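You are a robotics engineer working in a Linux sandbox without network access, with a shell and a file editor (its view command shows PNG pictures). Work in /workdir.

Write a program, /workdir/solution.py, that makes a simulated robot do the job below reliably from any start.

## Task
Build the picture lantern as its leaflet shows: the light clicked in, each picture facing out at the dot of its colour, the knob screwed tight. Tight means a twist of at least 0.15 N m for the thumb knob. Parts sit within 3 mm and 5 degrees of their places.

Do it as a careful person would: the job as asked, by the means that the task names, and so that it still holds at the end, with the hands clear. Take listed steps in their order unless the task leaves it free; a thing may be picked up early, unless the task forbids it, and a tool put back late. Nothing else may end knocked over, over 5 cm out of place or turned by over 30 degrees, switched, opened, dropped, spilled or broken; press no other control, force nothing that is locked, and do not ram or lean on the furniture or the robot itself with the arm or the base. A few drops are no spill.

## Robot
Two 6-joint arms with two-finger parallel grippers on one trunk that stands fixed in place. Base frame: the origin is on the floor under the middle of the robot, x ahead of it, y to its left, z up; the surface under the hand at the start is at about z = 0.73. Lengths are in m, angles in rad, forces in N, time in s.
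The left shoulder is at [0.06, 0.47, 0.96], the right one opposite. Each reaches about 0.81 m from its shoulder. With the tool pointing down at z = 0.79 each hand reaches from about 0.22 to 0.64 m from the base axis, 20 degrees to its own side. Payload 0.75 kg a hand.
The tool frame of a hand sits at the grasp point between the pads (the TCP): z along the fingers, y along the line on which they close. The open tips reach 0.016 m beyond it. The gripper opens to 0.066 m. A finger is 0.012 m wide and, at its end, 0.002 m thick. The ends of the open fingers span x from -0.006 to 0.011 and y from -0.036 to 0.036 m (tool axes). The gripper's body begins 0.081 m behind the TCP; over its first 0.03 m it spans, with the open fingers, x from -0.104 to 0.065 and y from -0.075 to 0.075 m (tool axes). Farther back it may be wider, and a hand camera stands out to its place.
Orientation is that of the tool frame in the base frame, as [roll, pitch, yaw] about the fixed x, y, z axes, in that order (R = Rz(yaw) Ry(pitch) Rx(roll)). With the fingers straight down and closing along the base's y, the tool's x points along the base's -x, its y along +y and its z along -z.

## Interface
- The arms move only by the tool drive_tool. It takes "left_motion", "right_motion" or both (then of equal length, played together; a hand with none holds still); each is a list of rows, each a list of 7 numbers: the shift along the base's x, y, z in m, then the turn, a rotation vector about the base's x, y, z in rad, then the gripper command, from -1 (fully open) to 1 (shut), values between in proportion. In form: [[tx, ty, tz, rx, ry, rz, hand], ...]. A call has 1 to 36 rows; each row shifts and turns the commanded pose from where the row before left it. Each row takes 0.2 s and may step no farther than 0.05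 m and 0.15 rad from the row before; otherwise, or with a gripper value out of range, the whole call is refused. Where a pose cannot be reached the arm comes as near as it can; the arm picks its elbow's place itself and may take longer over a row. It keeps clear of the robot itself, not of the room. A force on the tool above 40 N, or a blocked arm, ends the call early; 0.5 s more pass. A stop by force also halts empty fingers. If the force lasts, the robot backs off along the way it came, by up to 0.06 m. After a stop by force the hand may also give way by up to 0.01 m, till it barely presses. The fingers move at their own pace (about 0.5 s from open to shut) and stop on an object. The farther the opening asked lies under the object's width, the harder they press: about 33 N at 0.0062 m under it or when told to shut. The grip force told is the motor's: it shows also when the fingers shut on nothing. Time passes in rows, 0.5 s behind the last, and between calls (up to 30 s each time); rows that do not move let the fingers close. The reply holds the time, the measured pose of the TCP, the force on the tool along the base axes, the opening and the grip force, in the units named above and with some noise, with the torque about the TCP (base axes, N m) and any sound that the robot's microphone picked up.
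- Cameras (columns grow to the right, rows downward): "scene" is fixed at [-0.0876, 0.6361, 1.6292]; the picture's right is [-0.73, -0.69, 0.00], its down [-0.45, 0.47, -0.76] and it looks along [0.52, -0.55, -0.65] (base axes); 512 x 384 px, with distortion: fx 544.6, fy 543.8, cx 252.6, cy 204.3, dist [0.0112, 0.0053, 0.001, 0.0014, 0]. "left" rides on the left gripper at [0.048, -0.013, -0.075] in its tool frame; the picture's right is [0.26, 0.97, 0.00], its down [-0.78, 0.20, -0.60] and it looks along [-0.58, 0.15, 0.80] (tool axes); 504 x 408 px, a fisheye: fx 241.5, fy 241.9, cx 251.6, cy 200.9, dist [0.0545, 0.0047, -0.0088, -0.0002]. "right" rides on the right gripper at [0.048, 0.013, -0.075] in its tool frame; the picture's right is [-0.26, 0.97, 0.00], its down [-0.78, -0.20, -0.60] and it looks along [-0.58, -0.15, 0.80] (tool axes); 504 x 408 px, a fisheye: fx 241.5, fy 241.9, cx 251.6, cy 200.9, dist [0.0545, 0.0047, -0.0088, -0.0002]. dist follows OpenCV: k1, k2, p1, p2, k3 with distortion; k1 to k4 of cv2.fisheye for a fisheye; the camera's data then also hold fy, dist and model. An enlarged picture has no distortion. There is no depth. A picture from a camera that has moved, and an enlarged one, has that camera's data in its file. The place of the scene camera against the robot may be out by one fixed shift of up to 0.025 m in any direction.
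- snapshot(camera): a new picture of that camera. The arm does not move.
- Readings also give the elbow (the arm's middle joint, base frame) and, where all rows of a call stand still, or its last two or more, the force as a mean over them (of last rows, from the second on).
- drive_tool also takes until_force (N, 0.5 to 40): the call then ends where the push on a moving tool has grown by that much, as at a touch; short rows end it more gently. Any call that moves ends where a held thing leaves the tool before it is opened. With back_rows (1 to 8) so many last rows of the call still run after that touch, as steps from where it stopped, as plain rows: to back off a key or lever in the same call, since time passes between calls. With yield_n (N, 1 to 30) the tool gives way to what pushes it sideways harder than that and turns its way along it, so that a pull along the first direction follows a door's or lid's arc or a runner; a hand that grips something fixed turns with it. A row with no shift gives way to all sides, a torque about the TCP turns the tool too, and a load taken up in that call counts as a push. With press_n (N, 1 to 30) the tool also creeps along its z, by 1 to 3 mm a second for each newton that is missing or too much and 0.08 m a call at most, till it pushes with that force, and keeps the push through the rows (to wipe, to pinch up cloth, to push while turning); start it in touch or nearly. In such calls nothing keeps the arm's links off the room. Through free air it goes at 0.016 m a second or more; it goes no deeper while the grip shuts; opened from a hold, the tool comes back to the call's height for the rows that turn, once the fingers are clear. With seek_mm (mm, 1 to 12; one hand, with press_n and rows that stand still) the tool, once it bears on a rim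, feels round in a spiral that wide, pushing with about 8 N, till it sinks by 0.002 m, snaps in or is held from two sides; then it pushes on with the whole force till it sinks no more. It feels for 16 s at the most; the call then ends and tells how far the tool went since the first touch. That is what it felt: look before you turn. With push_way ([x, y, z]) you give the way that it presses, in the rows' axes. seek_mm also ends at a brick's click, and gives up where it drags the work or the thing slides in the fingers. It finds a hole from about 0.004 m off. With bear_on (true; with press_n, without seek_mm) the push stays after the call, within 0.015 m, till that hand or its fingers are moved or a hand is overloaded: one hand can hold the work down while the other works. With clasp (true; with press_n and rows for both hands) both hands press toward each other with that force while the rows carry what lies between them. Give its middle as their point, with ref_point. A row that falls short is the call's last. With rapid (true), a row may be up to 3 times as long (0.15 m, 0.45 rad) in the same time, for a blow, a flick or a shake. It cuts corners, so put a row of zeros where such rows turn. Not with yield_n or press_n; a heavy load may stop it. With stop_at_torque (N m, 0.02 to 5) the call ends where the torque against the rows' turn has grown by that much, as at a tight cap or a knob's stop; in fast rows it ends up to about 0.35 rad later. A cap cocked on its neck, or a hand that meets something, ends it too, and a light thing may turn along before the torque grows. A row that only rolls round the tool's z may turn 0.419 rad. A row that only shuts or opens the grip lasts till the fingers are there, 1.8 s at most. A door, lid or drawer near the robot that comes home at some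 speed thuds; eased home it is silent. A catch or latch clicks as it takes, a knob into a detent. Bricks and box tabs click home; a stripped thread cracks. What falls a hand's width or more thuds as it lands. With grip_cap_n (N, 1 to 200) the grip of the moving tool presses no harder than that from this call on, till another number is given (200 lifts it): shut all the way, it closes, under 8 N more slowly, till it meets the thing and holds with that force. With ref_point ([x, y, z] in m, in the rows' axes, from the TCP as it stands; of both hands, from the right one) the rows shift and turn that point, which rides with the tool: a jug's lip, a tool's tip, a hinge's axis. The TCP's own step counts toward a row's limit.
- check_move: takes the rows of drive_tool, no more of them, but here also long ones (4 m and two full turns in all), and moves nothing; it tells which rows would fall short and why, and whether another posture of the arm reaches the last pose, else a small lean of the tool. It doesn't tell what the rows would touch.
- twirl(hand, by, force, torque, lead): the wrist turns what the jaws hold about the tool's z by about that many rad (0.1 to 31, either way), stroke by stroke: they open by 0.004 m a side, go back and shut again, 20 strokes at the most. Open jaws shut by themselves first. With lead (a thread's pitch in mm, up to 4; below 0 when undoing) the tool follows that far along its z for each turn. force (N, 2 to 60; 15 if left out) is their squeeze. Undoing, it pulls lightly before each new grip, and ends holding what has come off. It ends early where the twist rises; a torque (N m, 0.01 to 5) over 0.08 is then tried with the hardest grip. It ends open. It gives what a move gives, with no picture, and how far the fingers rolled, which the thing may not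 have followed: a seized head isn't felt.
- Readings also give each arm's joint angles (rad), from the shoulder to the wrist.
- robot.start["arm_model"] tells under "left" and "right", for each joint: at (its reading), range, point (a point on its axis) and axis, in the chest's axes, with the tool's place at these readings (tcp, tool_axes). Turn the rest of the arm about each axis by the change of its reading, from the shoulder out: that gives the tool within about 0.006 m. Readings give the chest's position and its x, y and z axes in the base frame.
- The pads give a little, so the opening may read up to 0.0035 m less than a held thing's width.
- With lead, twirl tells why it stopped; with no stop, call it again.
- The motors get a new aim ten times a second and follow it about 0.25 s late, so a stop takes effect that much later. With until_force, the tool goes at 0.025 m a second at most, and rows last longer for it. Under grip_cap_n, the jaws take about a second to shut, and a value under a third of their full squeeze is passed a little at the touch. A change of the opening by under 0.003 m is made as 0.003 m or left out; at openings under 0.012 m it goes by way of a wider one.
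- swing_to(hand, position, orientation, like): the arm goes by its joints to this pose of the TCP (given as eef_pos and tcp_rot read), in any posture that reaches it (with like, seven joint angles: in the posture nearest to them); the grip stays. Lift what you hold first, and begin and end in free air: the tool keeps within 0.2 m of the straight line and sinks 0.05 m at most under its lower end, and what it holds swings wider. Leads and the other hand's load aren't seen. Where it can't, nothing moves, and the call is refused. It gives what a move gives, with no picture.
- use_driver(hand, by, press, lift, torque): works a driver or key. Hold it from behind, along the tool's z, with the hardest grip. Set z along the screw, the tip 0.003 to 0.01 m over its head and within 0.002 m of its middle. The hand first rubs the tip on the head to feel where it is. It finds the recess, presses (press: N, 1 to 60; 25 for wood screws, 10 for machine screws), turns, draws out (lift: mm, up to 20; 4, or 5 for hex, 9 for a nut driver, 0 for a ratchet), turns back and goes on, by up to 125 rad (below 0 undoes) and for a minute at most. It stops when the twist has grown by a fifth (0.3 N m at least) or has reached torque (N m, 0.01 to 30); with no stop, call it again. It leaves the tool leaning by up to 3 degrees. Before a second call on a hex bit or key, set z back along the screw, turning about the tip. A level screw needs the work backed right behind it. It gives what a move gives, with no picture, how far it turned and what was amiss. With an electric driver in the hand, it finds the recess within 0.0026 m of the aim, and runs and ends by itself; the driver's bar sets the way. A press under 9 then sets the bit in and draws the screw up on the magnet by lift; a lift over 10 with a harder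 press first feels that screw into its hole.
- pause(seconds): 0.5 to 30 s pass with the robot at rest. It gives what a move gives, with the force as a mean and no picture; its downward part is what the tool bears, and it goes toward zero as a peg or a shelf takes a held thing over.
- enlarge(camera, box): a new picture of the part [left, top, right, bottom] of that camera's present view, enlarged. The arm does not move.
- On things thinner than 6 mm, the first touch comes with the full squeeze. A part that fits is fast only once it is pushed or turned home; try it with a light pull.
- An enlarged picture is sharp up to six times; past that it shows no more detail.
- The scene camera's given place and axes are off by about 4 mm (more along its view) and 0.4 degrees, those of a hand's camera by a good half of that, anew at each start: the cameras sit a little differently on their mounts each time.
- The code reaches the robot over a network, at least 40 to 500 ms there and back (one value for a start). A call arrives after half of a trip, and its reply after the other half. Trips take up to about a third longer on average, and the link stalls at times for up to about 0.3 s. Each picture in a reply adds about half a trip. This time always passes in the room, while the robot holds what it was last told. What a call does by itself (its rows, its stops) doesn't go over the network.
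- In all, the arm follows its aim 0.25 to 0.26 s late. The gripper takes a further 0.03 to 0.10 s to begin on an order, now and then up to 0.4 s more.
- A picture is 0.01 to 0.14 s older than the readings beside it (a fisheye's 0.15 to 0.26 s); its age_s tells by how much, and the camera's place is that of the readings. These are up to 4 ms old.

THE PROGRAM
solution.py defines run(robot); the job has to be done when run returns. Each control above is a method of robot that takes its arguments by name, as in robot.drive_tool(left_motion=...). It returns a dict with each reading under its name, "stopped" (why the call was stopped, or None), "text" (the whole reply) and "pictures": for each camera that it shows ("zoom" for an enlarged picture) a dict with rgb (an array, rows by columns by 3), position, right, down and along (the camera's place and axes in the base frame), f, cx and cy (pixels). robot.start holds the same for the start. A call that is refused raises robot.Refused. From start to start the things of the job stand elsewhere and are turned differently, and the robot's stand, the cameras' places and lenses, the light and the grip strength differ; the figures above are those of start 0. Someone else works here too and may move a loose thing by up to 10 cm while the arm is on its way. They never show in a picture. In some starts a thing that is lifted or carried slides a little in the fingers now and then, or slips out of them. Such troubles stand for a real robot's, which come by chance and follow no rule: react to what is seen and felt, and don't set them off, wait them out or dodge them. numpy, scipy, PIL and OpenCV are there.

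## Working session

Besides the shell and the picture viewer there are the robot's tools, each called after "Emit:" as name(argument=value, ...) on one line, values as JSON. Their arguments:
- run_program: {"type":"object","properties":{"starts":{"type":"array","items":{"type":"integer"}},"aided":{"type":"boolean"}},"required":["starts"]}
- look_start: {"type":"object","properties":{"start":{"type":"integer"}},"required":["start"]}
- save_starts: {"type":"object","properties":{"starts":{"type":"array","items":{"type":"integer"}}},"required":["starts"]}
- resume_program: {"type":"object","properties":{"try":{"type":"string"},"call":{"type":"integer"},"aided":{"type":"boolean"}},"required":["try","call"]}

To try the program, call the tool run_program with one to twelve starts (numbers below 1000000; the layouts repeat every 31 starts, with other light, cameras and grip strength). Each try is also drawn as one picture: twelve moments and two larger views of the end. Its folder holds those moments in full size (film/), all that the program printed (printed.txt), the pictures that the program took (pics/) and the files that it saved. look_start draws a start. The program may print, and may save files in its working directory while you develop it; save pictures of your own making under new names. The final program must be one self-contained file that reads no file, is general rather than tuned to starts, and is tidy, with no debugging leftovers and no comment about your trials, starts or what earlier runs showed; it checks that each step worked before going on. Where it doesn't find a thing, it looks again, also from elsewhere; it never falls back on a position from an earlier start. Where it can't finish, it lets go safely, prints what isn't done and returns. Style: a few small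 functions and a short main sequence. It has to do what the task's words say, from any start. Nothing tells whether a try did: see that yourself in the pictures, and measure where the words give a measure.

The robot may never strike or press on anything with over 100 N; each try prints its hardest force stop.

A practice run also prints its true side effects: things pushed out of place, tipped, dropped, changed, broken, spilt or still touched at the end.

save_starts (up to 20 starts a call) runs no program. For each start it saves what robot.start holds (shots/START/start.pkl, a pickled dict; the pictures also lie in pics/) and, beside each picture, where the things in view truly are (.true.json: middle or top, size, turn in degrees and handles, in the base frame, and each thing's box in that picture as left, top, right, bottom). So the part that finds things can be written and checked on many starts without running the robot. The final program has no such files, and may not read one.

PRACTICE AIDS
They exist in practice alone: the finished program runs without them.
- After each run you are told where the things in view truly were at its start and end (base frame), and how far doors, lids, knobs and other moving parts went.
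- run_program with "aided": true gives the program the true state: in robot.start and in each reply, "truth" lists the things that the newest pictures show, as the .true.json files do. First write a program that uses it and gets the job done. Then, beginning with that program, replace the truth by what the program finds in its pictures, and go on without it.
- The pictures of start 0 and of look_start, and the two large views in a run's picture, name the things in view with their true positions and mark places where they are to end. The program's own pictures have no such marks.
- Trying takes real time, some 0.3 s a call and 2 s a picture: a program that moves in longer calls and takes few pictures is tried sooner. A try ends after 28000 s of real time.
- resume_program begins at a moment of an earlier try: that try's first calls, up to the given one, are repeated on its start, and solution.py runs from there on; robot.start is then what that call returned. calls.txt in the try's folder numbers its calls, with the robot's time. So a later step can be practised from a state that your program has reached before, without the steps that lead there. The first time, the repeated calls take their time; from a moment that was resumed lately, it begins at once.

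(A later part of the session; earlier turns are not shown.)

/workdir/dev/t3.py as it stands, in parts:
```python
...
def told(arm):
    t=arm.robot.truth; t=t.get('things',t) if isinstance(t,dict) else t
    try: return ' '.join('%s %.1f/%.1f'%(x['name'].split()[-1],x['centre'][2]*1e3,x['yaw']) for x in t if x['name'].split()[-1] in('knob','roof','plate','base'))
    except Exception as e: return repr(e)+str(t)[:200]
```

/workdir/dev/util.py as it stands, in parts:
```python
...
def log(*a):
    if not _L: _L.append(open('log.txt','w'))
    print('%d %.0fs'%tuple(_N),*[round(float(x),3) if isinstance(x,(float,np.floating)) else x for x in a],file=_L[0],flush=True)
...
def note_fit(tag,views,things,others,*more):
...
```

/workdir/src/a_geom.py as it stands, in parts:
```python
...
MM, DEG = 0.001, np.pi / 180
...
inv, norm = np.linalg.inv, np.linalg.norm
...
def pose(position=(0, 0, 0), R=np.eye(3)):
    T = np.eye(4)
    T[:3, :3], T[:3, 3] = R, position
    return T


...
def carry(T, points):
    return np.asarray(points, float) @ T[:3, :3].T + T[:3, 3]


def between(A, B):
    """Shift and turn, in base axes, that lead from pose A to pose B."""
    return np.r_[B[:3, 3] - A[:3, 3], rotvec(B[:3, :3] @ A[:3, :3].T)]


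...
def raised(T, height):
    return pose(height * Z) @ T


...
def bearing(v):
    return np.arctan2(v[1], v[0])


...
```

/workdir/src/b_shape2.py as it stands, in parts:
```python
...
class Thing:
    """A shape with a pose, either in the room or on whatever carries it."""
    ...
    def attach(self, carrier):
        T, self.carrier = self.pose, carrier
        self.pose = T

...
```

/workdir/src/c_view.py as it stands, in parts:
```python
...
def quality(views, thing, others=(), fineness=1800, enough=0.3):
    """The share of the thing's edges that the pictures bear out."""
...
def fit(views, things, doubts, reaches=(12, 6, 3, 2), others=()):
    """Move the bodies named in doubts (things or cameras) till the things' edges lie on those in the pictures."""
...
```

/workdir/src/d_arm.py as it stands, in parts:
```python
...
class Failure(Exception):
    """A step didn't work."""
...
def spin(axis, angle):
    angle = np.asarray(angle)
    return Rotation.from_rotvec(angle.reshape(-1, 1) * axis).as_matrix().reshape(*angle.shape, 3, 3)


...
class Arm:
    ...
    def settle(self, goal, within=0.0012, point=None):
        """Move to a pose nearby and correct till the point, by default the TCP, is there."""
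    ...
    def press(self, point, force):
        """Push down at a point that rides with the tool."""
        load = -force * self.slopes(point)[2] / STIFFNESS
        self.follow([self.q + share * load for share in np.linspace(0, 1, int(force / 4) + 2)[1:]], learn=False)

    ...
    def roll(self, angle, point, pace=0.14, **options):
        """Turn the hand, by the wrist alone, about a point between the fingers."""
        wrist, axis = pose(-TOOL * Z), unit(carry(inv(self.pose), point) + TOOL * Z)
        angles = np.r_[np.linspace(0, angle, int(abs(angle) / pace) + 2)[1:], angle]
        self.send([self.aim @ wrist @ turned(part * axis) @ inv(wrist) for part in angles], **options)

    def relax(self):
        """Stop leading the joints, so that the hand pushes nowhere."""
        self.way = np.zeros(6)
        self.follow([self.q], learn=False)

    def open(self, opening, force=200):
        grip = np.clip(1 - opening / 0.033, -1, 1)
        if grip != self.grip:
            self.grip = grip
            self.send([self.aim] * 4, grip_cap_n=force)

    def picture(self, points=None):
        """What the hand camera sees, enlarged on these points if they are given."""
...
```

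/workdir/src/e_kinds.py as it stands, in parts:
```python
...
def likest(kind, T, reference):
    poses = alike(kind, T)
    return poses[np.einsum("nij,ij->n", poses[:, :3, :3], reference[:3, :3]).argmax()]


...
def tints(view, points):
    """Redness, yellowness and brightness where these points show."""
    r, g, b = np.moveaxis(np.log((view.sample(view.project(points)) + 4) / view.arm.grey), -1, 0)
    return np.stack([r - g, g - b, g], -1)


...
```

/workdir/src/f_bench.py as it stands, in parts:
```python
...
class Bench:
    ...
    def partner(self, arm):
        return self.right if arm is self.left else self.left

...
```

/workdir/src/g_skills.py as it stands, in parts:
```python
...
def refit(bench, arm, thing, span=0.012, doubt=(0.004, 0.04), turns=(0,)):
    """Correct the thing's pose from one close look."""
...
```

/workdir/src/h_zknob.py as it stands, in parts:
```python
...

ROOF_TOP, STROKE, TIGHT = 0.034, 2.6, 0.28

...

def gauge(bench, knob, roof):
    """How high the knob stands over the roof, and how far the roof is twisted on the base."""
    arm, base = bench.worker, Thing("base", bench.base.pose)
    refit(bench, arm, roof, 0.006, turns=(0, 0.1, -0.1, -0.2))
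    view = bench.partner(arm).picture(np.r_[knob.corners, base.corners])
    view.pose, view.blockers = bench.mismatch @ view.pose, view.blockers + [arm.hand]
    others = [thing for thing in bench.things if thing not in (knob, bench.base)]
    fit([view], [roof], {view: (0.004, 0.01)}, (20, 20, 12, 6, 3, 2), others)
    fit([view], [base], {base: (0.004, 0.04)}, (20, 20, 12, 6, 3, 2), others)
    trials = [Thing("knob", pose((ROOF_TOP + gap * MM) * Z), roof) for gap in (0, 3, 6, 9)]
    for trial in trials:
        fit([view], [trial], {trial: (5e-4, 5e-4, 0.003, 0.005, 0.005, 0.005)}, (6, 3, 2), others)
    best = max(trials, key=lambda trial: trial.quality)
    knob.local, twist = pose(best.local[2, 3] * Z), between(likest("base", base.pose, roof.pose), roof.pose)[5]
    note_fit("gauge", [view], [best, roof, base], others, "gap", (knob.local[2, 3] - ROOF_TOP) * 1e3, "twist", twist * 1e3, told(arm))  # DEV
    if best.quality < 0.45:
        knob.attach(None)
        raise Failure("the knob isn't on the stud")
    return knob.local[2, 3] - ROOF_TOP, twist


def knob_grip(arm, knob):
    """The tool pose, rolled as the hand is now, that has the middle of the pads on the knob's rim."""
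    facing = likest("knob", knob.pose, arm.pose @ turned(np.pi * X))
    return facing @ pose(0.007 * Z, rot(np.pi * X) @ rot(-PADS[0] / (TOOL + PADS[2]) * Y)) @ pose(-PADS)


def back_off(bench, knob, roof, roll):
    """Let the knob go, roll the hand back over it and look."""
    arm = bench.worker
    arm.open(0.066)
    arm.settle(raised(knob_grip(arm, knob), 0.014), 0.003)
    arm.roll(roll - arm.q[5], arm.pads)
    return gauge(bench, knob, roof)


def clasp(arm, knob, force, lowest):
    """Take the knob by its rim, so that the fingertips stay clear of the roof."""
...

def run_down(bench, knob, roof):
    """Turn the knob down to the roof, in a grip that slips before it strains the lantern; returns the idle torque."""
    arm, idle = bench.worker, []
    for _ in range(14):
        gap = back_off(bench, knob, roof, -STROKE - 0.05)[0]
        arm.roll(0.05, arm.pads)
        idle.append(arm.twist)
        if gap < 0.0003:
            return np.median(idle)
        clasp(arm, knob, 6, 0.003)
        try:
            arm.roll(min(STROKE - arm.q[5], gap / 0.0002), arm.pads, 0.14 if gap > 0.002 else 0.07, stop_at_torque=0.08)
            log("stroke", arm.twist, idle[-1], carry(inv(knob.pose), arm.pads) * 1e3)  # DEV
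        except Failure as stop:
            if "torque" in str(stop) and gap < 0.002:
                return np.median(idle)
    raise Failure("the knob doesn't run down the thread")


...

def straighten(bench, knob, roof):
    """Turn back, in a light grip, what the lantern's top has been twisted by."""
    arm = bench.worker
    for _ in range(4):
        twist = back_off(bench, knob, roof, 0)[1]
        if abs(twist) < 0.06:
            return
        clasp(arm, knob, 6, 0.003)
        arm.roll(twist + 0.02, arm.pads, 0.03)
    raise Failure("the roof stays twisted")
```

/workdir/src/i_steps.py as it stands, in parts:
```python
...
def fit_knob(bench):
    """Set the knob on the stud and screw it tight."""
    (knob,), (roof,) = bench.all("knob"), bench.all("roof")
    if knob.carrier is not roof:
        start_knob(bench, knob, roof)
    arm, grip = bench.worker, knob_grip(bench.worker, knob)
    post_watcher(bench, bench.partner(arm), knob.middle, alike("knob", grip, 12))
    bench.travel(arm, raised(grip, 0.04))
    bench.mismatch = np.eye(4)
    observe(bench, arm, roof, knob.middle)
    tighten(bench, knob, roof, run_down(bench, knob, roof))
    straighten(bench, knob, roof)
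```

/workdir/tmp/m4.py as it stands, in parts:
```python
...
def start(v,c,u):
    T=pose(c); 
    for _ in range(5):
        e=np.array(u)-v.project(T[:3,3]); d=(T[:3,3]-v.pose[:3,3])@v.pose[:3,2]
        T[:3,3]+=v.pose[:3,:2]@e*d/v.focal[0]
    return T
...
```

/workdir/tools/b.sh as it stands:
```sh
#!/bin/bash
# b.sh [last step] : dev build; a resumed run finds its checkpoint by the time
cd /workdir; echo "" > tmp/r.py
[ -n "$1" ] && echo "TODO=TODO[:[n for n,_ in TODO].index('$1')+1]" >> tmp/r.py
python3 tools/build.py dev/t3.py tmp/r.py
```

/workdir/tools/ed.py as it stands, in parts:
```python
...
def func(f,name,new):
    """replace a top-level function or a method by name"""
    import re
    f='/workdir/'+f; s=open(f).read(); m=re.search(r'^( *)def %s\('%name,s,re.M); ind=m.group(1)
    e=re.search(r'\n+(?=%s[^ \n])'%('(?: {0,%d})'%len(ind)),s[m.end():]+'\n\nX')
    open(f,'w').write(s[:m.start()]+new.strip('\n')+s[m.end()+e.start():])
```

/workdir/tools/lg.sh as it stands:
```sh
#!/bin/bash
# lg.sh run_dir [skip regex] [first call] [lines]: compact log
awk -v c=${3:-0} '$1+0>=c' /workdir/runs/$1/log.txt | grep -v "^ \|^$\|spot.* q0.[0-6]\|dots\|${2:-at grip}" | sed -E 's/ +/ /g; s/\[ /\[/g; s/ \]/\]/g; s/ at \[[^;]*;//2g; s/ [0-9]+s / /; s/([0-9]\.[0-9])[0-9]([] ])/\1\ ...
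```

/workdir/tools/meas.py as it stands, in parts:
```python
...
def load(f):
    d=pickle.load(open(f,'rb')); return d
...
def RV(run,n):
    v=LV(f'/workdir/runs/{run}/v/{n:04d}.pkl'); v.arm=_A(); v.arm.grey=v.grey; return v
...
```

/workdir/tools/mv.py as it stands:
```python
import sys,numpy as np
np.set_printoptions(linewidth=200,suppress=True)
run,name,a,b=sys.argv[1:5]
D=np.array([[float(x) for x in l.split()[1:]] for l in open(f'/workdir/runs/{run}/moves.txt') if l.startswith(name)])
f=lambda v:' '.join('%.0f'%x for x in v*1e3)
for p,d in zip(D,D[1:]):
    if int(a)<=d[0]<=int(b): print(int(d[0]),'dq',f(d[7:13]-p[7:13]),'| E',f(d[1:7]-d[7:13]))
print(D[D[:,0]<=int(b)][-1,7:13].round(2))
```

```bash
cd /workdir; cat runs/035_start0/ck.txt | tr '\n' ';'; echo; awk '/CHECKPOINT roof/{f=1} f' runs/035_start0/log.txt | grep "gauge\|tight\|stroke\|clasp\|RETRY\|loaded\|on stud\|STOP" | sed -E 's/ +/ /g; s/gauge \[[0-9]*\] knob (q[0-9.]*).*; gap/\1 gap/; s/ [0-9]+s / /; s/\[ /[/g' | cut -c1-250 | head -75
```

```text
cal 67 168.5;find 108 243.9;base 131 302.3;click 187 395.9;globe 230 465.8;drag 253 521.2;post0 292 589.3;post1 329 647.6;post2 367 709.9;post3 404 771.6;panel0 469 886.6;panel1 525 986.2;panel2 583 1093.0;back 604 1144.7;panel3 704 1324.3;plate 754 1409.2;roof 800 1491.5;knob 1408 2559.6;away 1412 2574.1;
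839 on stud [0.63 -0.46 7.63 -1.97 -4.87 0.37]
857 q0.88 gap 6.538 twist 8.869 base 743.0/23.0 plate 871.0/-67.0 roof 871.0/-156.0 knob 904.0/-169.0
867 clasp [0.57 -0.99 5.4 ] 27.4
869 stroke 0.079 0.04 [-1.36 -0.33 5.35]
875 q0.92 gap 0.79 twist -1.074 base 743.0/23.0 plate 871.0/-67.0 roof 871.0/-156.0 knob 903.0/-102.0
881 clasp [-0.87 0.89 9.4 ] 27.6
883 stroke 0.101 0.051 [-0.23 0.11 8.78]
888 q0.91 gap 0.395 twist -7.28 base 743.0/23.0 plate 871.0/-67.0 roof 871.0/-157.0 knob 903.0/33.0
898 clasp [-0.51 1.11 7.86] 27.6
899 stroke 0.092 0.041 [-1.16 1.73 7.82]
904 q0.92 gap 0.581 twist -15.516 base 743.0/23.0 plate 871.0/-68.0 roof 871.0/-157.0 knob 902.0/-79.0
915 clasp [-0.8 0.79 6.63] 25.9
917 stroke 0.08 0.049 [-1.28 1.27 6.69]
922 q0.93 gap 3.326 twist -6.368 base 743.0/23.0 plate 871.0/-67.0 roof 871.0/-157.0 knob 902.0/118.0
928 clasp [-0.57 0.48 5.4 ] 27.6
930 stroke 0.111 0.07 [-1.66 1.1 5.02]
936 q0.93 gap 0.061 twist -18.321 base 743.0/23.0 plate 871.0/-68.0 roof 871.0/-157.0 knob 901.0/-178.0
941 q0.93 gap -0.034 twist -17.916 base 743.0/23.0 plate 871.0/-68.0 roof 871.0/-157.0 knob 901.0/-178.0
946 clasp [-1.13 0.63 7.61] 26.4
991 tight idle 0.049 turned 1.102 [0. 1.97 2.28 3.21 0.31 0.37 0.15 0.16 3.2 1.25 0.24 2.2 5.22 -0.8 0.09 2.17 3.2 2.12 6.16 3.22 1.95 3.14 3.94 6.09 -0.05 1.98 -1.05 1.18 6.88 0.92 2.98 1.87 5.14
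992 loaded base 743.0/23.0 plate 871.0/-67.0 roof 871.0/-157.0 knob 900.0/124.0
998 q0.93 gap 2.083 twist -3.726 base 743.0/23.0 plate 871.0/-67.0 roof 871.0/-157.0 knob 900.0/124.0
1006 clasp [1.02 0.11 5.57] 27.1
1015 clasp [-0.01 -0.17 8.08] 27.1
1060 tight idle 0.049 turned 1.102 [0. 3.01 0.96 4.91 0.97 -0.99 3.24 2.92 4.22 1.89 2.22 0.88 0.11 2.9 3.08 5.12 3.08 3.98 5.18 5.11 3.08 -0.1 2.96 4.2 2.02 2.99 -0.07 0.19 -2.05 3.12 1. 1.91 3.12
1061 loaded base 743.0/23.0 plate 871.0/-67.0 roof 871.0/-157.0 knob 900.0/63.0
1067 q0.94 gap 1.817 twist -0.74 base 743.0/23.0 plate 871.0/-67.0 roof 871.0/-157.0 knob 900.0/63.0
1075 clasp [0.9 -1.15 8.88] 26.6
1120 tight idle 0.049 turned 1.094 [0. -1.19 3.18 0.24 -1.03 5.27 0.69 1.27 0.83 1.99 5.36 4.29 2.79 1.85 -1.13 6.16 3.23 -0.03 -1.03 4.83 1.19 -4.16 3.04 1.71 1.94 4.19 2.98 -0.14 1.88 1.9 2.91 0.95 -0.05
1121 loaded base 743.0/23.0 plate 871.0/-67.0 roof 871.0/-157.0 knob 900.0/-1.0
1128 q0.92 gap 1.871 twist 1.173 base 743.0/23.0 plate 871.0/-66.0 roof 871.0/-156.0 knob 900.0/-1.0
1136 clasp [0.65 0.27 10.79] 26.4
1144 clasp [0.55 -0.16 9.2 ] 26.4
1189 tight idle 0.049 turned 1.099 [0. 4.13 4.34 -0.59 3.4 1.35 3.31 2.32 1.75 1.91 0.18 4.95 2.74 3.28 -0.06 1.79 5.81 3.82 1.85 3.33 2.83 1.73 3.91 -0.17 2.88 3.29 2.88 6.81 -1.19 -1.77 2.87 2.85 8.11
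1190 loaded base 743.0/23.0 plate 871.0/-67.0 roof 871.0/-157.0 knob 900.0/-61.0
1197 q0.94 gap 1.478 twist -2.361 base 743.0/23.0 plate 871.0/-67.0 roof 871.0/-157.0 knob 900.0/-61.0
1205 clasp [-0.04 0.83 8.98] 27.1
1250 tight idle 0.049 turned 1.109 [0. 0.25 1.82 4.19 3.23 4.33 3.02 -3.06 4.21 3.87 2.89 3.09 1.15 0. 0.88 3. 1.04 1.01 0.98 4.89 3.28 -0.09 -0.9 1.1 -0.1 1.13 5.79 2.86 6.2 3.89 0.81 2.11 1.98
1251 loaded base 743.0/23.0 plate 871.0/-67.0 roof 871.0/-157.0 knob 900.0/-125.0
1257 q0.93 gap 1.092 twist -5.554 base 743.0/23.0 plate 871.0/-67.0 roof 871.0/-157.0 knob 900.0/-125.0
1266 clasp [2.01 -0.27 8.03] 26.4
1311 tight idle 0.049 turned 1.103 [0. 3.41 1.49 -1.31 1.59 3.49 -1.48 4.44 2.75 1.64 5.5 4.87 2.46 1.91 1.4 2.68 1.72 1.79 0.87 2.64 3.94 2.86 -0.17 -2.26 2.72 1.62 2.03 3.04 -1.85 1.09 -1.28 4.09 0.85
1312 loaded base 743.0/23.0 plate 871.0/-67.0 roof 871.0/-157.0 knob 899.0/173.0
1313 RETRY Failure("the knob doesn't get tight") 
1327 q0.85 gap 1.458 twist -4.402 base 743.0/23.0 plate 871.0/-67.0 roof 871.0/-157.0 knob 899.0/174.0
1338 clasp [0.29 0.11 6.62] 27.6
1341 stroke 0.07 0.038 [0.69 2.1 8.13]
1347 q0.80 gap 0.883 twist -17.674 base 743.0/23.0 plate 871.0/-67.0 roof 871.0/-158.0 knob 898.0/-117.0
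1357 clasp [-0.5 0.42 7.49] 26.9
1359 stroke 0.046 0.032 [-1.53 1.43 12.59]
1364 q0.88 gap 0.084 twist -8.851 base 743.0/23.0 plate 871.0/-67.0 roof 871.0/-157.0 knob 898.0/-5.0
1369 q0.82 gap 0.091 twist -8.055 base 743.0/23.0 plate 871.0/-67.0 roof 871.0/-157.0 knob 898.0/-5.0
1374 clasp [0.45 0.06 7.28] 26.9
1396 tight idle 0.032 turned 0.51 [0. 5.08 2.12 3.56 4.19 8.52 7.02 6.73 5.72 7.8 7.6 15. 13.86 11.62 16.69 18.58 20.68 16.83 20.81 23.69 25.73 30.53] [-0.77 0.53 3.57]
1397 loaded base 743.0/23.0 plate 871.0/-69.0 roof 871.0/-159.0 knob 898.0/-23.0
1404 q0.85 gap 0.232 twist -23.297 base 743.0/23.0 plate 871.0/-68.0 roof 871.0/-158.0 knob 897.0/-22.0
1408 q0.85 gap 0.268 twist -23.273 base 743.0/23.0 plate 871.0/-68.0 roof 871.0/-158.0 knob 897.0/-22.0
```

```bash
cd /workdir && cat tools/obs.py; ls runs/035_start0/o | grep "gauge.*png" | head -30 | tr '\n' ' '; python3 - <<'E'
import cv2,glob,numpy as np,pickle
ims=[]
for n in (857,875,904,936,1408):
    f=glob.glob('/workdir/runs/035_start0/o/%04d_gauge*.png'%n)[0]; im=cv2.imread(f)
    hs=im.astype(int); m=(hs[...,2]>150)&(hs[...,1]>110)&(hs[...,0]<45); ys,xs=np.nonzero(m); cx,cy=int(np.median(xs)),int(np.median(ys))
    im=cv2.copyMakeBorder(im,60,60,60,60,cv2.BORDER_CONSTANT)
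    ims.append(cv2.resize(im[cy+15:cy+105,cx+20:cx+100],None,fx=3.7,fy=3.7,interpolation=cv2.INTER_CUBIC))
cv2.imwrite('/workdir/tmp/a.png',np.hstack(ims))
E
```

```text
exec(open('/workdir/tools/meas.py').read())
def rec(f):
    run=f.split('/')[-3]; d=load(f); near,far=[RV(run,n) for n,_ in d['views']]
    near.pose,far.pose=[p for _,p in d['views']]
    near.blockers.append(STAND); far.blockers+=[STAND,Thing('hand',near.tool,shape=hand_shape(round(near.width*1e3)))]
    thing=Thing(*d['things'][0]); base=Thing(*d['things'][1]); parts=[Thing(k,inv(base.pose)@T,base) for k,T in d['things'][2:]]
    return near,far,thing,base,parts
0857_gauge_knob_170.png 0875_gauge_knob_172.png 0888_gauge_knob_174.png 0904_gauge_knob_176.png 0922_gauge_knob_178.png 0936_gauge_knob_180.png 0941_gauge_knob_182.png 0998_gauge_knob_184.png 1067_gauge_knob_186.png 1128_gauge_knob_188.png 1197_gauge_knob_190.png 1257_gauge_knob_192.png 1327_gauge_knob_196.png 1347_gauge_knob_198.png 1364_gauge_knob_200.png 1369_gauge_knob_202.png 1404_gauge_knob_204.png 1408_gauge_knob_206.png 
```

View /workdir/tmp/a.png

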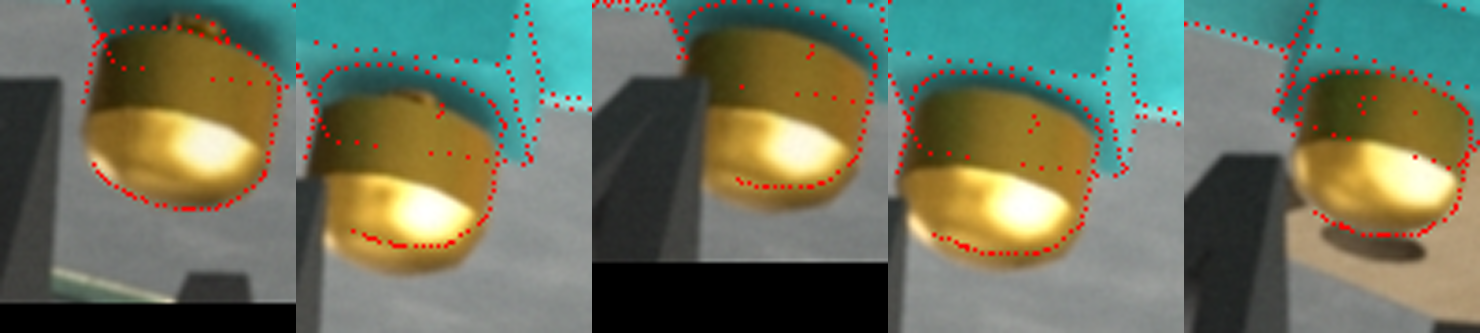

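```bash
cd /workdir && sed -n 1,22p tools/meas.py | cut -c1-200; cat > tmp/g.py <<'E'
exec(open('/workdir/tools/meas.py').read())
import glob
true={857:7.0,875:6.0,888:5.2,904:4.8,922:4.3,936:4.0,998:3.4,1067:3.0,1197:2.6,1257:2.4,1327:2.1,1347:1.0,1364:.1,1404:0,1408:0}
for f in sorted(glob.glob('/workdir/runs/035_start0/o/*gauge*.pkl')):
    d=load(f); n,P=d['views'][0]; v=RV('035_start0',n); v.pose=P
    roof=Thing(*d['things'][1]); O=[Thing(*t) for t in d['others']]+[roof]; L=[]
    for h in (0,2,4,6,8):
        k=Thing('knob',pose((34+h)*MM*Z),roof); fit([v],[k],{k:(5e-4,5e-4,.003,.005,.005,.005)},(6,3,2),O)
        L.append((round(quality([v],k,O,4000,0.7),2),round(quality([v],k,O,4000,1.0),2),round(k.local[2,3]*1e3-34,1)))
    a=bearing(carry(inv(roof.pose),v.pose[:3,3]))+np.r_[-0.8:-0.35:4j,0.35:0.8:4j]
    pts=np.stack(np.broadcast_arrays(13.6*np.cos(a)[:,None],13.6*np.sin(a)[:,None],34+np.arange(-1,11,.1)),-1)*MM
    teal=tints(v,carry(roof.pose,pts))[...,0]<-0.2
    print(n,true.get(n),'fine',[float(x) for x in max(L)],[float(x[0]) for x in L],'teal',np.median(teal.sum(1)*.1-1).round(1),(teal.sum(1)*.1-1).round(1))
E
python3 tmp/g.py
```

```text
import sys; sys.path.insert(0,'/workdir/src')
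import glob
for _f in sorted(glob.glob('/workdir/src/*.py')): exec(compile(open(_f).read(),_f,'exec'))
import pickle
def load(f):
    d=pickle.load(open(f,'rb')); return d
def K(p): return np.array([[p['f'],0,p['cx']],[0,p.get('fy',p['f']),p['cy']],[0,0,1]])
def camT(p): return pose(p['position'],Rotation.from_matrix(np.c_[p['right'],p['down'],p['along']]).as_matrix())
def draw(view,items,sc=2):
    im=cv2.resize(view.rgb[...,::-1].astype(np.uint8),None,fx=sc,fy=sc,interpolation=cv2.INTER_CUBIC)
    for sh,T,col in items:
        p,_=sh.seen(carry(inv(T),view.pose[:3,3]))
        for u in view.project(carry(T,p)):
            if np.all(np.abs(u)<5000): cv2.circle(im,tuple(np.round((u+.5)*sc-.5).astype(int)),1,col,-1)
    return im
def rectify(view,T,z,half,res):
    g=np.arange(-half,half+1e-9,res)
    P=np.stack([*np.meshgrid(g,-g),np.full((len(g),len(g)),z)],-1)*MM
    return view.sample(view.project(carry(T,P)),view.rgb)[...,::-1].astype(np.uint8)
def mont(ims,cols,f):
    h=max(i.shape[0] for i in ims); w=max(i.shape[1] for i in ims)
    M=np.zeros((h*((len(ims)+cols-1)//cols),w*cols,3),np.uint8)
857 7.0 fine [0.85, 0.71, 6.5] [0.71, 0.73, 0.7, 0.85, 0.85] teal 6.2 [6.2 6.1 6.  5.7 5.9 6.6 7.  7.3]
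875 6.0 fine [0.76, 0.65, 5.2] [0.71, 0.71, 0.76, 0.76, 0.76] teal 4.9 [4.8 4.8 4.9 4.7 4.9 5.3 5.4 5.6]
888 5.2 fine [0.78, 0.67, 4.4] [0.72, 0.71, 0.78, 0.78, 0.78] teal 4.2 [4.  3.9 4.1 4.2 4.3 4.5 4.9 4.9]
904 4.8 fine [0.67, 0.59, 4.1] [0.63, 0.6, 0.67, 0.67, 0.12] teal 4.0 [3.7 3.7 3.7 3.8 4.1 4.3 4.6 4.8]
922 4.3 fine [0.79, 0.69, 3.4] [0.73, 0.79, 0.79, 0.79, 0.14] teal 3.3 [3.  3.1 3.2 3.2 3.4 3.7 4.  4. ]
936 4.0 fine [0.86, 0.75, 2.3] [0.84, 0.86, 0.86, 0.86, 0.14] teal 2.3 [2.  2.  2.2 2.2 2.4 2.7 3.1 3.2]
941 None fine [0.92, 0.79, 2.3] [0.85, 0.91, 0.91, 0.92, 0.16] teal 2.3 [1.9 1.9 2.1 2.2 2.4 2.7 3.1 3.2]
998 3.4 fine [0.92, 0.8, 2.1] [0.82, 0.91, 0.92, 0.92, 0.14] teal 2.1 [1.7 1.7 1.9 2.  2.2 2.5 2.8 3. ]
1067 3.0 fine [0.92, 0.8, 1.8] [0.84, 0.92, 0.92, 0.59, 0.16] teal 1.9 [1.5 1.6 1.8 1.8 2.  2.3 2.7 2.9]
1128 None fine [0.9, 0.76, 1.9] [0.81, 0.9, 0.9, 0.18, 0.13] teal 2.0 [1.9 1.8 2.  1.9 1.7 2.  2.2 2.3]
1197 2.6 fine [0.92, 0.8, 1.5] [0.84, 0.92, 0.92, 0.18, 0.15] teal 1.6 [1.2 1.3 1.5 1.4 1.6 1.9 2.3 2.6]
1257 2.4 fine [0.92, 0.8, 1.1] [0.92, 0.92, 0.92, 0.17, 0.14] teal 1.3 [0.7 1.  1.1 1.1 1.5 1.9 2.2 2.7]
1327 2.1 fine [0.68, 0.54, 0.1] [0.68, 0.64, 0.31, 0.29, 0.01] teal 1.4 [0.9 0.9 1.  1.  1.8 2.2 2.3 2.3]
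1347 1.0 fine [0.76, 0.61, 0.9] [0.76, 0.75, 0.25, 0.14, -0.07] teal 1.0 [0.6 0.5 0.4 0.4 1.5 1.8 2.1 2.2]
1364 0.1 fine [0.52, 0.43, 0.1] [0.52, 0.52, 0.46, -0.05, 0.1] teal 0.4 [-0.1 -0.1 -0.1 -0.2  1.   1.7  1.8  1.6]
1369 None fine [0.77, 0.64, 0.1] [0.77, 0.76, 0.26, 0.26, 0.17] teal 0.4 [-0.3 -0.3 -0.2 -0.2  0.9  1.5  1.6  1.6]
1404 0 fine [0.77, 0.63, 0.3] [0.77, 0.77, 0.32, 0.33, 0.32] teal 0.6 [ 0.2  0.1 -0.1 -0.2  1.   1.4  1.6  1.6]
1408 0 fine [0.79, 0.65, 0.3] [0.79, 0.79, 0.34, 0.35, 0.33] teal 0.6 [ 0.2  0.1 -0.1 -0.2  1.   1.5  1.5  1.6]
```

```bash
cd /workdir && python3 - <<'E'
import sys; sys.path.insert(0,'tools'); from ed import *
f='src/h_zknob.py'
sub(f,"ROOF_TOP, STROKE, TIGHT = 0.034, 2.6, 0.28","ROOF_TOP, STROKE, TIGHT = 0.034, 2.6, 0.29")
func(f,'gauge','''
def gauge(bench, knob, roof):
    """How much of the roof shows under the knob's rim, and how far the roof is twisted on the base."""
    arm, base = bench.worker, Thing("base", bench.base.pose)
    refit(bench, arm, roof, 0.006, turns=(0, 0.1, -0.1, -0.2))
    view = bench.partner(arm).picture(np.r_[knob.corners, base.corners])
    view.pose, view.blockers = bench.mismatch @ view.pose, view.blockers + [arm.hand]
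    others = [thing for thing in bench.things if thing is not bench.base]
    fit([view], [roof], {view: (0.004, 0.01)}, (20, 20, 12, 6, 3, 2), others)
    fit([view], [base], {base: (0.004, 0.04)}, (20, 20, 12, 6, 3, 2), others)
    sides = bearing(carry(inv(roof.pose), view.pose[:3, 3])) + np.r_[-0.8:-0.35:4j, 0.35:0.8:4j]
    rim = (0.0136 * spin(Z, sides) @ X)[:, None] + np.outer(ROOF_TOP + np.arange(-1, 11, 0.1) * MM, Z)
    gap = (np.median((tints(view, carry(roof.pose, rim))[..., 0] < -0.2).sum(1)) * 0.1 - 1) * MM
    knob.local, twist = pose((ROOF_TOP + max(gap, 0)) * Z), between(likest("base", base.pose, roof.pose), roof.pose)[5]
    note_fit("gauge", [view], [roof, knob, base], others, "gap", gap * 1e3, "twist", twist * 1e3, told(arm))  # DEV
    if gap > 0.0098:
        knob.attach(None)
        raise Failure("the knob isn't on the stud")
    return gap, twist
''')
sub(f,"arm.settle(raised(knob_grip(arm, knob), 0.014), 0.003)","arm.settle(raised(knob_grip(arm, knob), 0.032), 0.006)")
s=open(f).read(); a=s.index('def run_down'); b=s.index('def straighten')
open(f,'w').write(s[:a]+'''def stroke(bench, knob, roof):
    """Turn the knob as far as the wrist goes, in a grip too light to strain the lantern; returns the gap before."""
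    arm, gap = bench.worker, back_off(bench, knob, roof, -STROKE)[0]
    clasp(arm, knob, 6, 0.003)
    with contextlib.suppress(Failure):
        arm.roll(STROKE - arm.q[5], arm.pads, 0.14 if gap > 0.002 else 0.075, stop_at_torque=0.08)
    log("stroke", arm.q[5], arm.twist, carry(inv(knob.pose), arm.pads) * 1e3)  # DEV
    return gap


def nudge(arm):
    """Roll the hand a little further; returns the torque that it takes."""
    arm.roll(0.035, arm.pads)
    return arm.twist


def tighten(bench, knob, roof):
    """Bear down on the knob, which steadies the lantern, and turn it in small steps; tells whether it got tight."""
    arm, twists = bench.worker, [0, 0]
    back_off(bench, knob, roof, -1)
    idle = np.mean([nudge(arm) for _ in range(5)])
    clasp(arm, knob, 200, 0.0065)
    arm.press(arm.pads, 7)
    while np.mean(twists[-2:]) < TIGHT and (len(twists) < 12 or np.mean(twists[-4:]) > 0.055) and len(twists) < 40:
        twists.append(nudge(arm) - idle)
    log("tight ", "idle", idle, (np.array(twists) * 100).round(), carry(inv(knob.pose), arm.pads) * 1e3)  # DEV
    bench.partner(arm).picture(np.r_[knob.corners, bench.base.corners]), log("loaded", told(arm))  # DEV
    arm.relax()
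    return np.mean(twists[-2:]) >= TIGHT and back_off(bench, knob, roof, 0)[0] < 0.0015


'''+s[b:])
sub('src/i_steps.py','''    tighten(bench, knob, roof, run_down(bench, knob, roof))
''','''    if not any(stroke(bench, knob, roof) < 0.0018 and tighten(bench, knob, roof) for _ in range(12)):
        raise Failure("the knob doesn't get tight")
''')
E
bash tools/b.sh; python3 tools/mock.py 15 2>&1 | tail -4; bash tools/lg.sh 035_start8 "zzz" $(awk '/post3/{print $2}' runs/035_start8/ck.txt) 64 | sed -E 's/ post q[0-9.]+//g' | cut -c1-150
```

```text
start 15: done
   calls 566 pics 206 t 1081 cpu 9
483 obs at [349.6 64.4 744.5] tilt 0.1 yaw -18.1; base q0.9 mis [0.1 4.7 -0.9] [(0.89)]
483 released [-0.6 -0.4 0.9 4.1 1.5 -1.3]
483 CHECKPOINT post3 483
484 route 0.0 1 0
490 inspect [487, 490] base q0.9 at [293. 34.1 727.3] tilt 1.0 yaw 72.0;
490 plan panel left 0.133 0.348 1.02
494 refit [494] panel q0.9 at [578.5 261.5 734.7] tilt 0.1 yaw 174.4; [2.6 -0.8 -0.5 -1.1 -3.5 2.3]
496 refit [496] panel q0.9 at [578.7 261.6 735.5] tilt 0.1 yaw 174.4; [0.2 0.0 0.7 -0.4 -1.6 -0.4]
500 at grip [-0.5 -0.0 0.2 2.0 4.6 3.2]
501 shut 1.9 29.9 [-1.1 -0.9 0.5 -3.6 6.1 1.1]
504 refit [504] panel q0.9 at [580.1 261.3 777.9] tilt 0.5 yaw 175.0; [1.0 0.2 0.1 -5.3 2.2 15.8]
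507 refit [507] base q0.7 at [292.6 29.7 729.6] tilt 0.2 yaw 71.9; [-0.3 -4.4 -2.0 10.7 10.8 -0.6]
510 refit [510] panel q0.9 at [251.8 47.7 870.5] tilt 1.1 yaw 162.5; [0.1 0.1 0.3 0.6 0.8 8.4]
512 obs panel q0.7 at [251.9 48. 870.2] tilt 0.9 yaw 163.3; base q0.9 mis [0.7 2.6 1.5] [(0.76)]
515 obs panel q0.9 at [249.9 43.8 863.8] tilt 5.7 yaw 160.4; base q0.9 mis [0.8 3.2 1.5] [(0.71), (0.91)]
515 align [-1. 2.9 2.9 6.4 9.8 -27.5] change [-0.1 1.6 1.8 -0.7 4.4 -38.6]
518 obs panel q0.8 at [248.8 47.4 858.] tilt 4.9 yaw 161.2; base q0.9 mis [1.3 3.2 1.6] [(0.86)]
518 align [1.5 -0.7 -2.9 -6.5 -8.3 -10.7] change [-1.4 1.6 -0.1 2.9 3.2 -0.4]
521 obs panel q0.8 at [251.3 46.8 859.5] tilt 5.0 yaw 161.8; base q0.9 mis [1.2 3.2 1.7] [(0.88)]
521 align [-0.9 -0.9 -1.3 -5.1 -0.8 -1.5] change [-1.8 1.6 0.2 3.8 3.7 -0.3]
521 enter 13.587 [-0.9 -0.7 -5.1 -0.8]
522 enter 14.278 [-0.7 -1.0 -3.6 0.7]
523 enter 14.6 [-2.2 0.2 3.3 7.8]
524 enter 14.756 [-1.3 1.3 7.3 4.0]
526 obs panel q0.8 at [251.9 42.8 860.7] tilt 5.7 yaw 162.0; base q0.8 mis [0.5 3.7 1.8] [(0.89)]
526 seated? [-3.3 4.6 104.8 105.5 7.1 1.3]
530 obs panel q0.8 at [251.1 44.7 860.8] tilt 5.5 yaw 162.1; base q0.9 mis [0.8 3.4 1.7] [(0.89)]
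530 align [-1.6 1.3 -0.0 5.1 2.9 3.6] change [-1.7 1.6 0.3 3.3 4.8 -1.5]
533 obs panel q0.8 at [249.8 47.6 861.] tilt 5.0 yaw 162.0; base q0.9 mis [1.1 3.2 1.7] [(0.87)]
533 align [0.8 -1.1 0.2 -4.0 -6.0 1.6] change [-1.7 1.7 0.2 2.1 2.5 0.7]
536 obs panel q0.9 at [251.3 44.1 863.1] tilt 5.5 yaw 161.7; base q0.9 mis [0.6 3.3 1.7] [(0.91)]
536 align [-2.0 2.0 2.1 5.4 2.6 -3.1] change [-2.1 1.8 0.1 2.9 3.6 0.2]
536 enter 17.336 [-2.0 1.8 5.4 2.6]
537 enter 17.344 [-0.3 0.3 4.2 -1.6]
538 enter 17.482 [-1.5 1.0 5.2 2.4]
539 enter 17.229 [-2.4 1.9 10.2 7.4]
541 obs panel q0.9 at [252.3 42.1 863.1] tilt 5.8 yaw 161.6; base q0.9 mis [0.4 3.9 1.8] [(0.9)]
541 seated? [-3.9 5.2 107.4 107.6 9. -4.4]
545 obs panel q0.9 at [251.2 44.1 861.] tilt 5.5 yaw 162.1; base q0.8 mis [0.7 3.6 1.0] [(0.9)]
545 align [-2.0 2.2 0.9 5.8 3.0 2.7] change [-1.6 1.7 0.1 2.4 3.9 -3.1]
548 obs panel q0.8 at [250.9 45.5 861.3] tilt 5.4 yaw 162.3; base q0.9 mis [0.9 3.5 1.6] [(0.88)]
548 align [-1.0 0.8 0.5 2.7 -0.1 6.5] change [-1.7 1.3 -0.5 2.2 3.4 2.7]
551 obs panel q0.8 at [250.8 45.9 860.1] tilt 5.2 yaw 161.9; base q0.9 mis [1.0 3.6 1.6] [(0.89)]
551 align [-0.8 0.5 -0.5 1.1 -1.5 -0.1] change [-2.0 1.9 0.2 3.5 4.5 0.1]
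551 enter 14.496 [-0.8 0.5 1.1 -1.5]
552 enter 13.993 [0.1 -0.3 1.5 -1.6]
553 enter 12.6 [-0.3 0.6 3.5 -0.6]
554 enter 10.717 [-0.4 0.3 3.5 -0.5]
555 enter 7.721 [-0.8 0.4 3.5 1.4]
556 enter 5.915 [-0.4 0.1 3.5 1.4]
557 enter 2.9 [0.3 -0.7 1.5 -0.6]
558 enter 0.801 [-0.3 3.3 3.5 1.3]
559 enter -1.998 [1.4 1.6 -5.4 -7.6]
560 enter -2.268 [0.2 2.0 -3.4 -1.8]
561 enter -2.222 [-0.9 2.7 -0.4 1.2]
562 enter -4.956 [-1.6 0.2 -7.4 5.8]
563 enter -5.452 [-0.7 1.1 -3.4 3.1]
564 enter -8.092 [0.1 -0.6 -5.4 1.3]
566 sink [-0.8 -0.7 71.4 -6.7 -0.2 0.4]
567 sink [-0.4 -0.9 58.1 -3.6 5.5 6.2]
568 sink [1.3 -3.1 41.5 -14.6 -2.5 4.2]
569 sink [3. -1.3 24.5 -10.5 -3.6 4.0]
570 sink [2.2 -1.9 12.7 -13.5 -3.7 5.0]
571 sink [-0.9 5.8 11.6 10.3 12.4 3.7]
```

```bash
cd /workdir && awk '$1+0>=512 && $1+0<=551' runs/035_start8/log.txt | grep observe | sed -E 's/ +/ /g; s/.*panel (q[0-9.]*) at (\[[^]]*\]).*base (q[0-9.]*) at (\[[^]]*\]) (tilt [0-9.]* yaw [0-9.-]*);.*/\2 \4 \5/' ; bash tools/lg.sh 035_start8 "zzz" 572 12 | sed -E 's/ post q[0-9.]+//g' | cut -c1-150; python3 - <<'E'
import pickle,numpy as np
np.set_printoptions(precision=2,suppress=True)
for n in (517,520,529,532,535,544,547,550):
    d=pickle.load(open('/workdir/runs/035_start8/v/%04d.pkl'%n,'rb')); print(n,d['armname'],d['lag']*1e3)
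E
python3 tools/mv.py 035_start8 left 527 549
```

```text
[251.9 48. 870.2] [294.2 34. 729.4] tilt 0.3 yaw 71.9
[249.9 43.8 863.8] [293.9 34.3 729.5] tilt 0.3 yaw 71.9
[248.8 47.4 858. ] [294.4 34.2 729.9] tilt 0.3 yaw 71.9
[251.3 46.8 859.5] [294.4 34.1 729.9] tilt 0.3 yaw 71.9
[251.9 42.8 860.7] [293.8 34.8 729.7] tilt 0.4 yaw 71.9
[251.1 44.7 860.8] [294.1 34.3 729.7] tilt 0.3 yaw 71.9
[249.8 47.6 861. ] [294.4 34. 729.9] tilt 0.3 yaw 71.9
[251.3 44.1 863.1] [294.1 34.2 729.8] tilt 0.3 yaw 71.9
[252.3 42.1 863.1] [293.8 34.9 729.6] tilt 0.4 yaw 71.9
[251.2 44.1 861. ] [293.9 34.8 728.7] tilt 0.4 yaw 71.9
[250.9 45.5 861.3] [294.3 34.4 729.6] tilt 0.3 yaw 71.9
[250.8 45.9 860.1] [294.3 34.7 729.5] tilt 0.4 yaw 71.9
572 sink [-0.3 9.0 10.8 21.3 15.4 6.6]
573 sink [0.0 9.7 10.9 21.3 16.5 3.6]
575 obs panel q0.9 at [241. 17.5 772.8] tilt 25.3 yaw 162.5; base q0.9 mis [1.2 4.3 1.8] [(0.16), (0.9)]
575 seated? [-0.8 32.9 16.6 445.3 -4.8 14.8]
579 obs panel q0.9 at [250. 42.7 860.9] tilt 5.3 yaw 160.1; base q0.9 post q-0.1 mis [1.2 4.0 0.9] [(0.91)]
579 align [-1.5 3.7 0.1 0.5 19.1 -32.4] change [-2.1 2.2 1.9 -3.4 21.9 -30.0]
582 obs panel q0.9 at [251.5 44.6 860.5] tilt 5.9 yaw 161.8; base q0.9 post q-0.1 mis [1.0 3.8 1.1] [(0.93)]
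582 align [-2.2 1.2 0.0 12.7 8.5 -2.2] change [-1.6 1.8 -0.0 9. 4.5 -4.7]
585 obs panel q0.9 at [251.4 44.3 859.9] tilt 5.5 yaw 161.9; base q0.9 post q-0.1 mis [1.0 3.7 1.3] [(0.94)]
585 align [-2.3 1.3 -0.7 4.4 1.4 0.8] change [-1.8 1.6 -0.1 3.7 2.2 -2.1]
585 enter 14.414 [-2.3 1.3 4.4 1.4]
586 enter 14.1 [-0.4 0.9 6.3 -2.9]
517 left [ 1.1  -1.89  0.08 -3.71 -2.95 -0.23]
520 left [ 1.09 -1.83  0.21 -4.41 -2.33 -1.31]
529 left [ 1.   -1.89  0.38 -3.21 -2.38 -0.74]
532 left [ 1.29 -2.27  0.38 -2.93 -1.83  0.19]
535 left [ 0.97 -1.84  0.23 -4.34 -3.1  -0.34]
544 left [ 0.93 -1.88 -0.16 -2.17 -2.19  0.33]
547 left [ 1.15 -1.87 -0.1  -2.79 -2.71 -0.79]
550 left [ 1.23 -2.06  0.27 -3.69 -3.05  0.57]
527 dq -0 -1 -24 1 22 -5 | E -3 -25 -17 -6 -2 -15
528 dq 1 -1 26 -1 -16 1 | E -3 -24 -3 -5 -3 -5
531 dq -0 -1 1 1 13 3 | E -3 -19 -12 -5 -5 -5
534 dq -0 1 -9 -1 -4 5 | E -3 -14 -13 -5 -8 -8
537 dq 1 -1 0 -2 -1 1 | E -4 -11 -9 -4 -8 -11
538 dq -0 1 -2 2 -3 -1 | E -3 -10 -2 -7 -12 -10
539 dq 0 -2 4 -0 -9 0 | E -3 -6 -2 -7 -5 -12
542 dq -0 0 -19 -1 18 1 | E -3 -10 -20 -6 2 -13
543 dq 1 0 23 0 -12 -10 | E -4 -10 -0 -5 -4 -14
546 dq -0 -0 1 0 5 -1 | E -4 -8 -0 -4 -8 -5
549 dq 0 3 1 0 0 8 | E -4 -6 -6 -4 -8 -6
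[-1.1   0.36  1.52 -0.08  1.21  0.79]
```

```bash
cd /workdir && cat > tmp/lag.py <<'E'
import pickle,numpy as np,glob,sys
np.set_printoptions(precision=1,suppress=True,linewidth=200)
for run in sys.argv[1:]:
    D={'left':[],'right':[]}
    for f in sorted(glob.glob('/workdir/runs/%s/v/*.pkl'%run)):
        d=pickle.load(open(f,'rb')); R=d['read'][:3,:3]; D[d['armname']].append(np.r_[d['n'],R.T@d['lag'][:3]*1e3,R.T@d['lag'][3:]*1e3,d['width']*1e3,d['fisheye']])
    for k,v in D.items():
        v=np.array(v); v=v[np.abs(v[:,1:7]).sum(1)>1e-6]; print(run,k,len(v),'median',np.median(v[:,1:7],0),'mad',np.median(np.abs(v[:,1:7]-np.median(v[:,1:7],0)),0))
        if run==sys.argv[1]: print(v[::len(v)//7])
E
python3 tmp/lag.py 035_start8 035_start0 019_start15; python3 - <<'E'
import pickle
s=pickle.load(open('/workdir/shots/8/start.pkl','rb')); print({k:v for k,v in s['pictures']['left'].items() if k!='rgb'})
E
```

```text
035_start8 left 131 median [-0.7  0.5  0.  -0.8 -1.4  0.3] mad [0.6 0.5 0.1 1.3 1.  0.5]
[[  3.   -0.    0.1   0.3   0.2   0.    0.9  40.    0. ]
 [105.   -0.3   0.3   0.    0.7   0.3  -0.3  65.9   1. ]
 [269.   -0.4   0.1  -0.1  -0.6  -0.1   0.8  64.3   0. ]
 [354.   -1.4   1.4   0.1  -2.5  -1.2   1.1  17.3   0. ]
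 [449.   -0.3   0.1  -0.1   0.7   0.    0.3  42.2   0. ]
 [529.   -1.5   1.5  -0.3  -3.1  -2.4   1.1   1.9   0. ]
 [637.   -1.4   1.1  -0.1  -2.2  -1.6   0.6  65.9   0. ]
 [694.   -0.3   0.2   0.2  -0.7  -0.3  -0.7  65.9   0. ]]
035_start8 right 106 median [-0.  -0.  -0.  -0.1 -0.1 -0.1] mad [0.1 0.1 0.1 0.2 0.3 0.2]
[[  9.    0.4  -0.1  -0.1  -1.   -0.5   0.4  40.    0. ]
 [ 78.   -0.1   0.1   0.   -0.1  -0.2  -0.1  65.9   0. ]
 [ 95.    0.1   0.   -0.    0.    0.   -0.   65.9   0. ]
 [192.    0.1  -0.3  -0.4  -2.2   0.6  -0.3  42.1   0. ]
 [268.   -0.1  -0.3  -0.   -0.9   1.3  -0.9  50.9   0. ]
 [397.   -0.2  -0.1  -0.    0.1  -0.5  -0.2  65.8   0. ]
 [518.    0.2  -0.1  -0.1   0.1   0.   -0.1  65.8   0. ]
 [615.   -0.    0.   -0.   -0.1  -0.1   0.1  65.8   0. ]]
035_start0 left 154 median [-0.3 -0.   0.1  1.   1.1 -0.1] mad [0.3 0.1 0.2 0.9 1.1 0.4]
035_start0 right 143 median [-0.1  0.1  0.   0.1 -0.1  0.6] mad [0.2 0.1 0.2 0.6 0.6 0.6]
019_start15 left 91 median [-0.1 -0.2 -0.1  0.1 -0.8 -0.6] mad [0.2 0.3 0.2 0.6 0.7 0.6]
019_start15 right 97 median [ 0.1  0.1 -0.1 -0.2  0.  -0. ] mad [0.1 0.1 0.1 0.3 0.4 0.4]
{'position': array([0.4243, 0.306 , 1.0468]), 'right': array([-0.2503,  0.9681,  0.0112]), 'down': array([0.7892, 0.1974, 0.5815]), 'along': array([ 0.5608,  0.1545, -0.8135]), 'f': 241.5, 'cx': 251.6, 'cy': 200.9, 'fy': 241.9, 'dist': array([ 0.0545,  0.0047, -0.0088, -0.0002]), 'model': 'fisheye', 'age_s': 0.201}
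```

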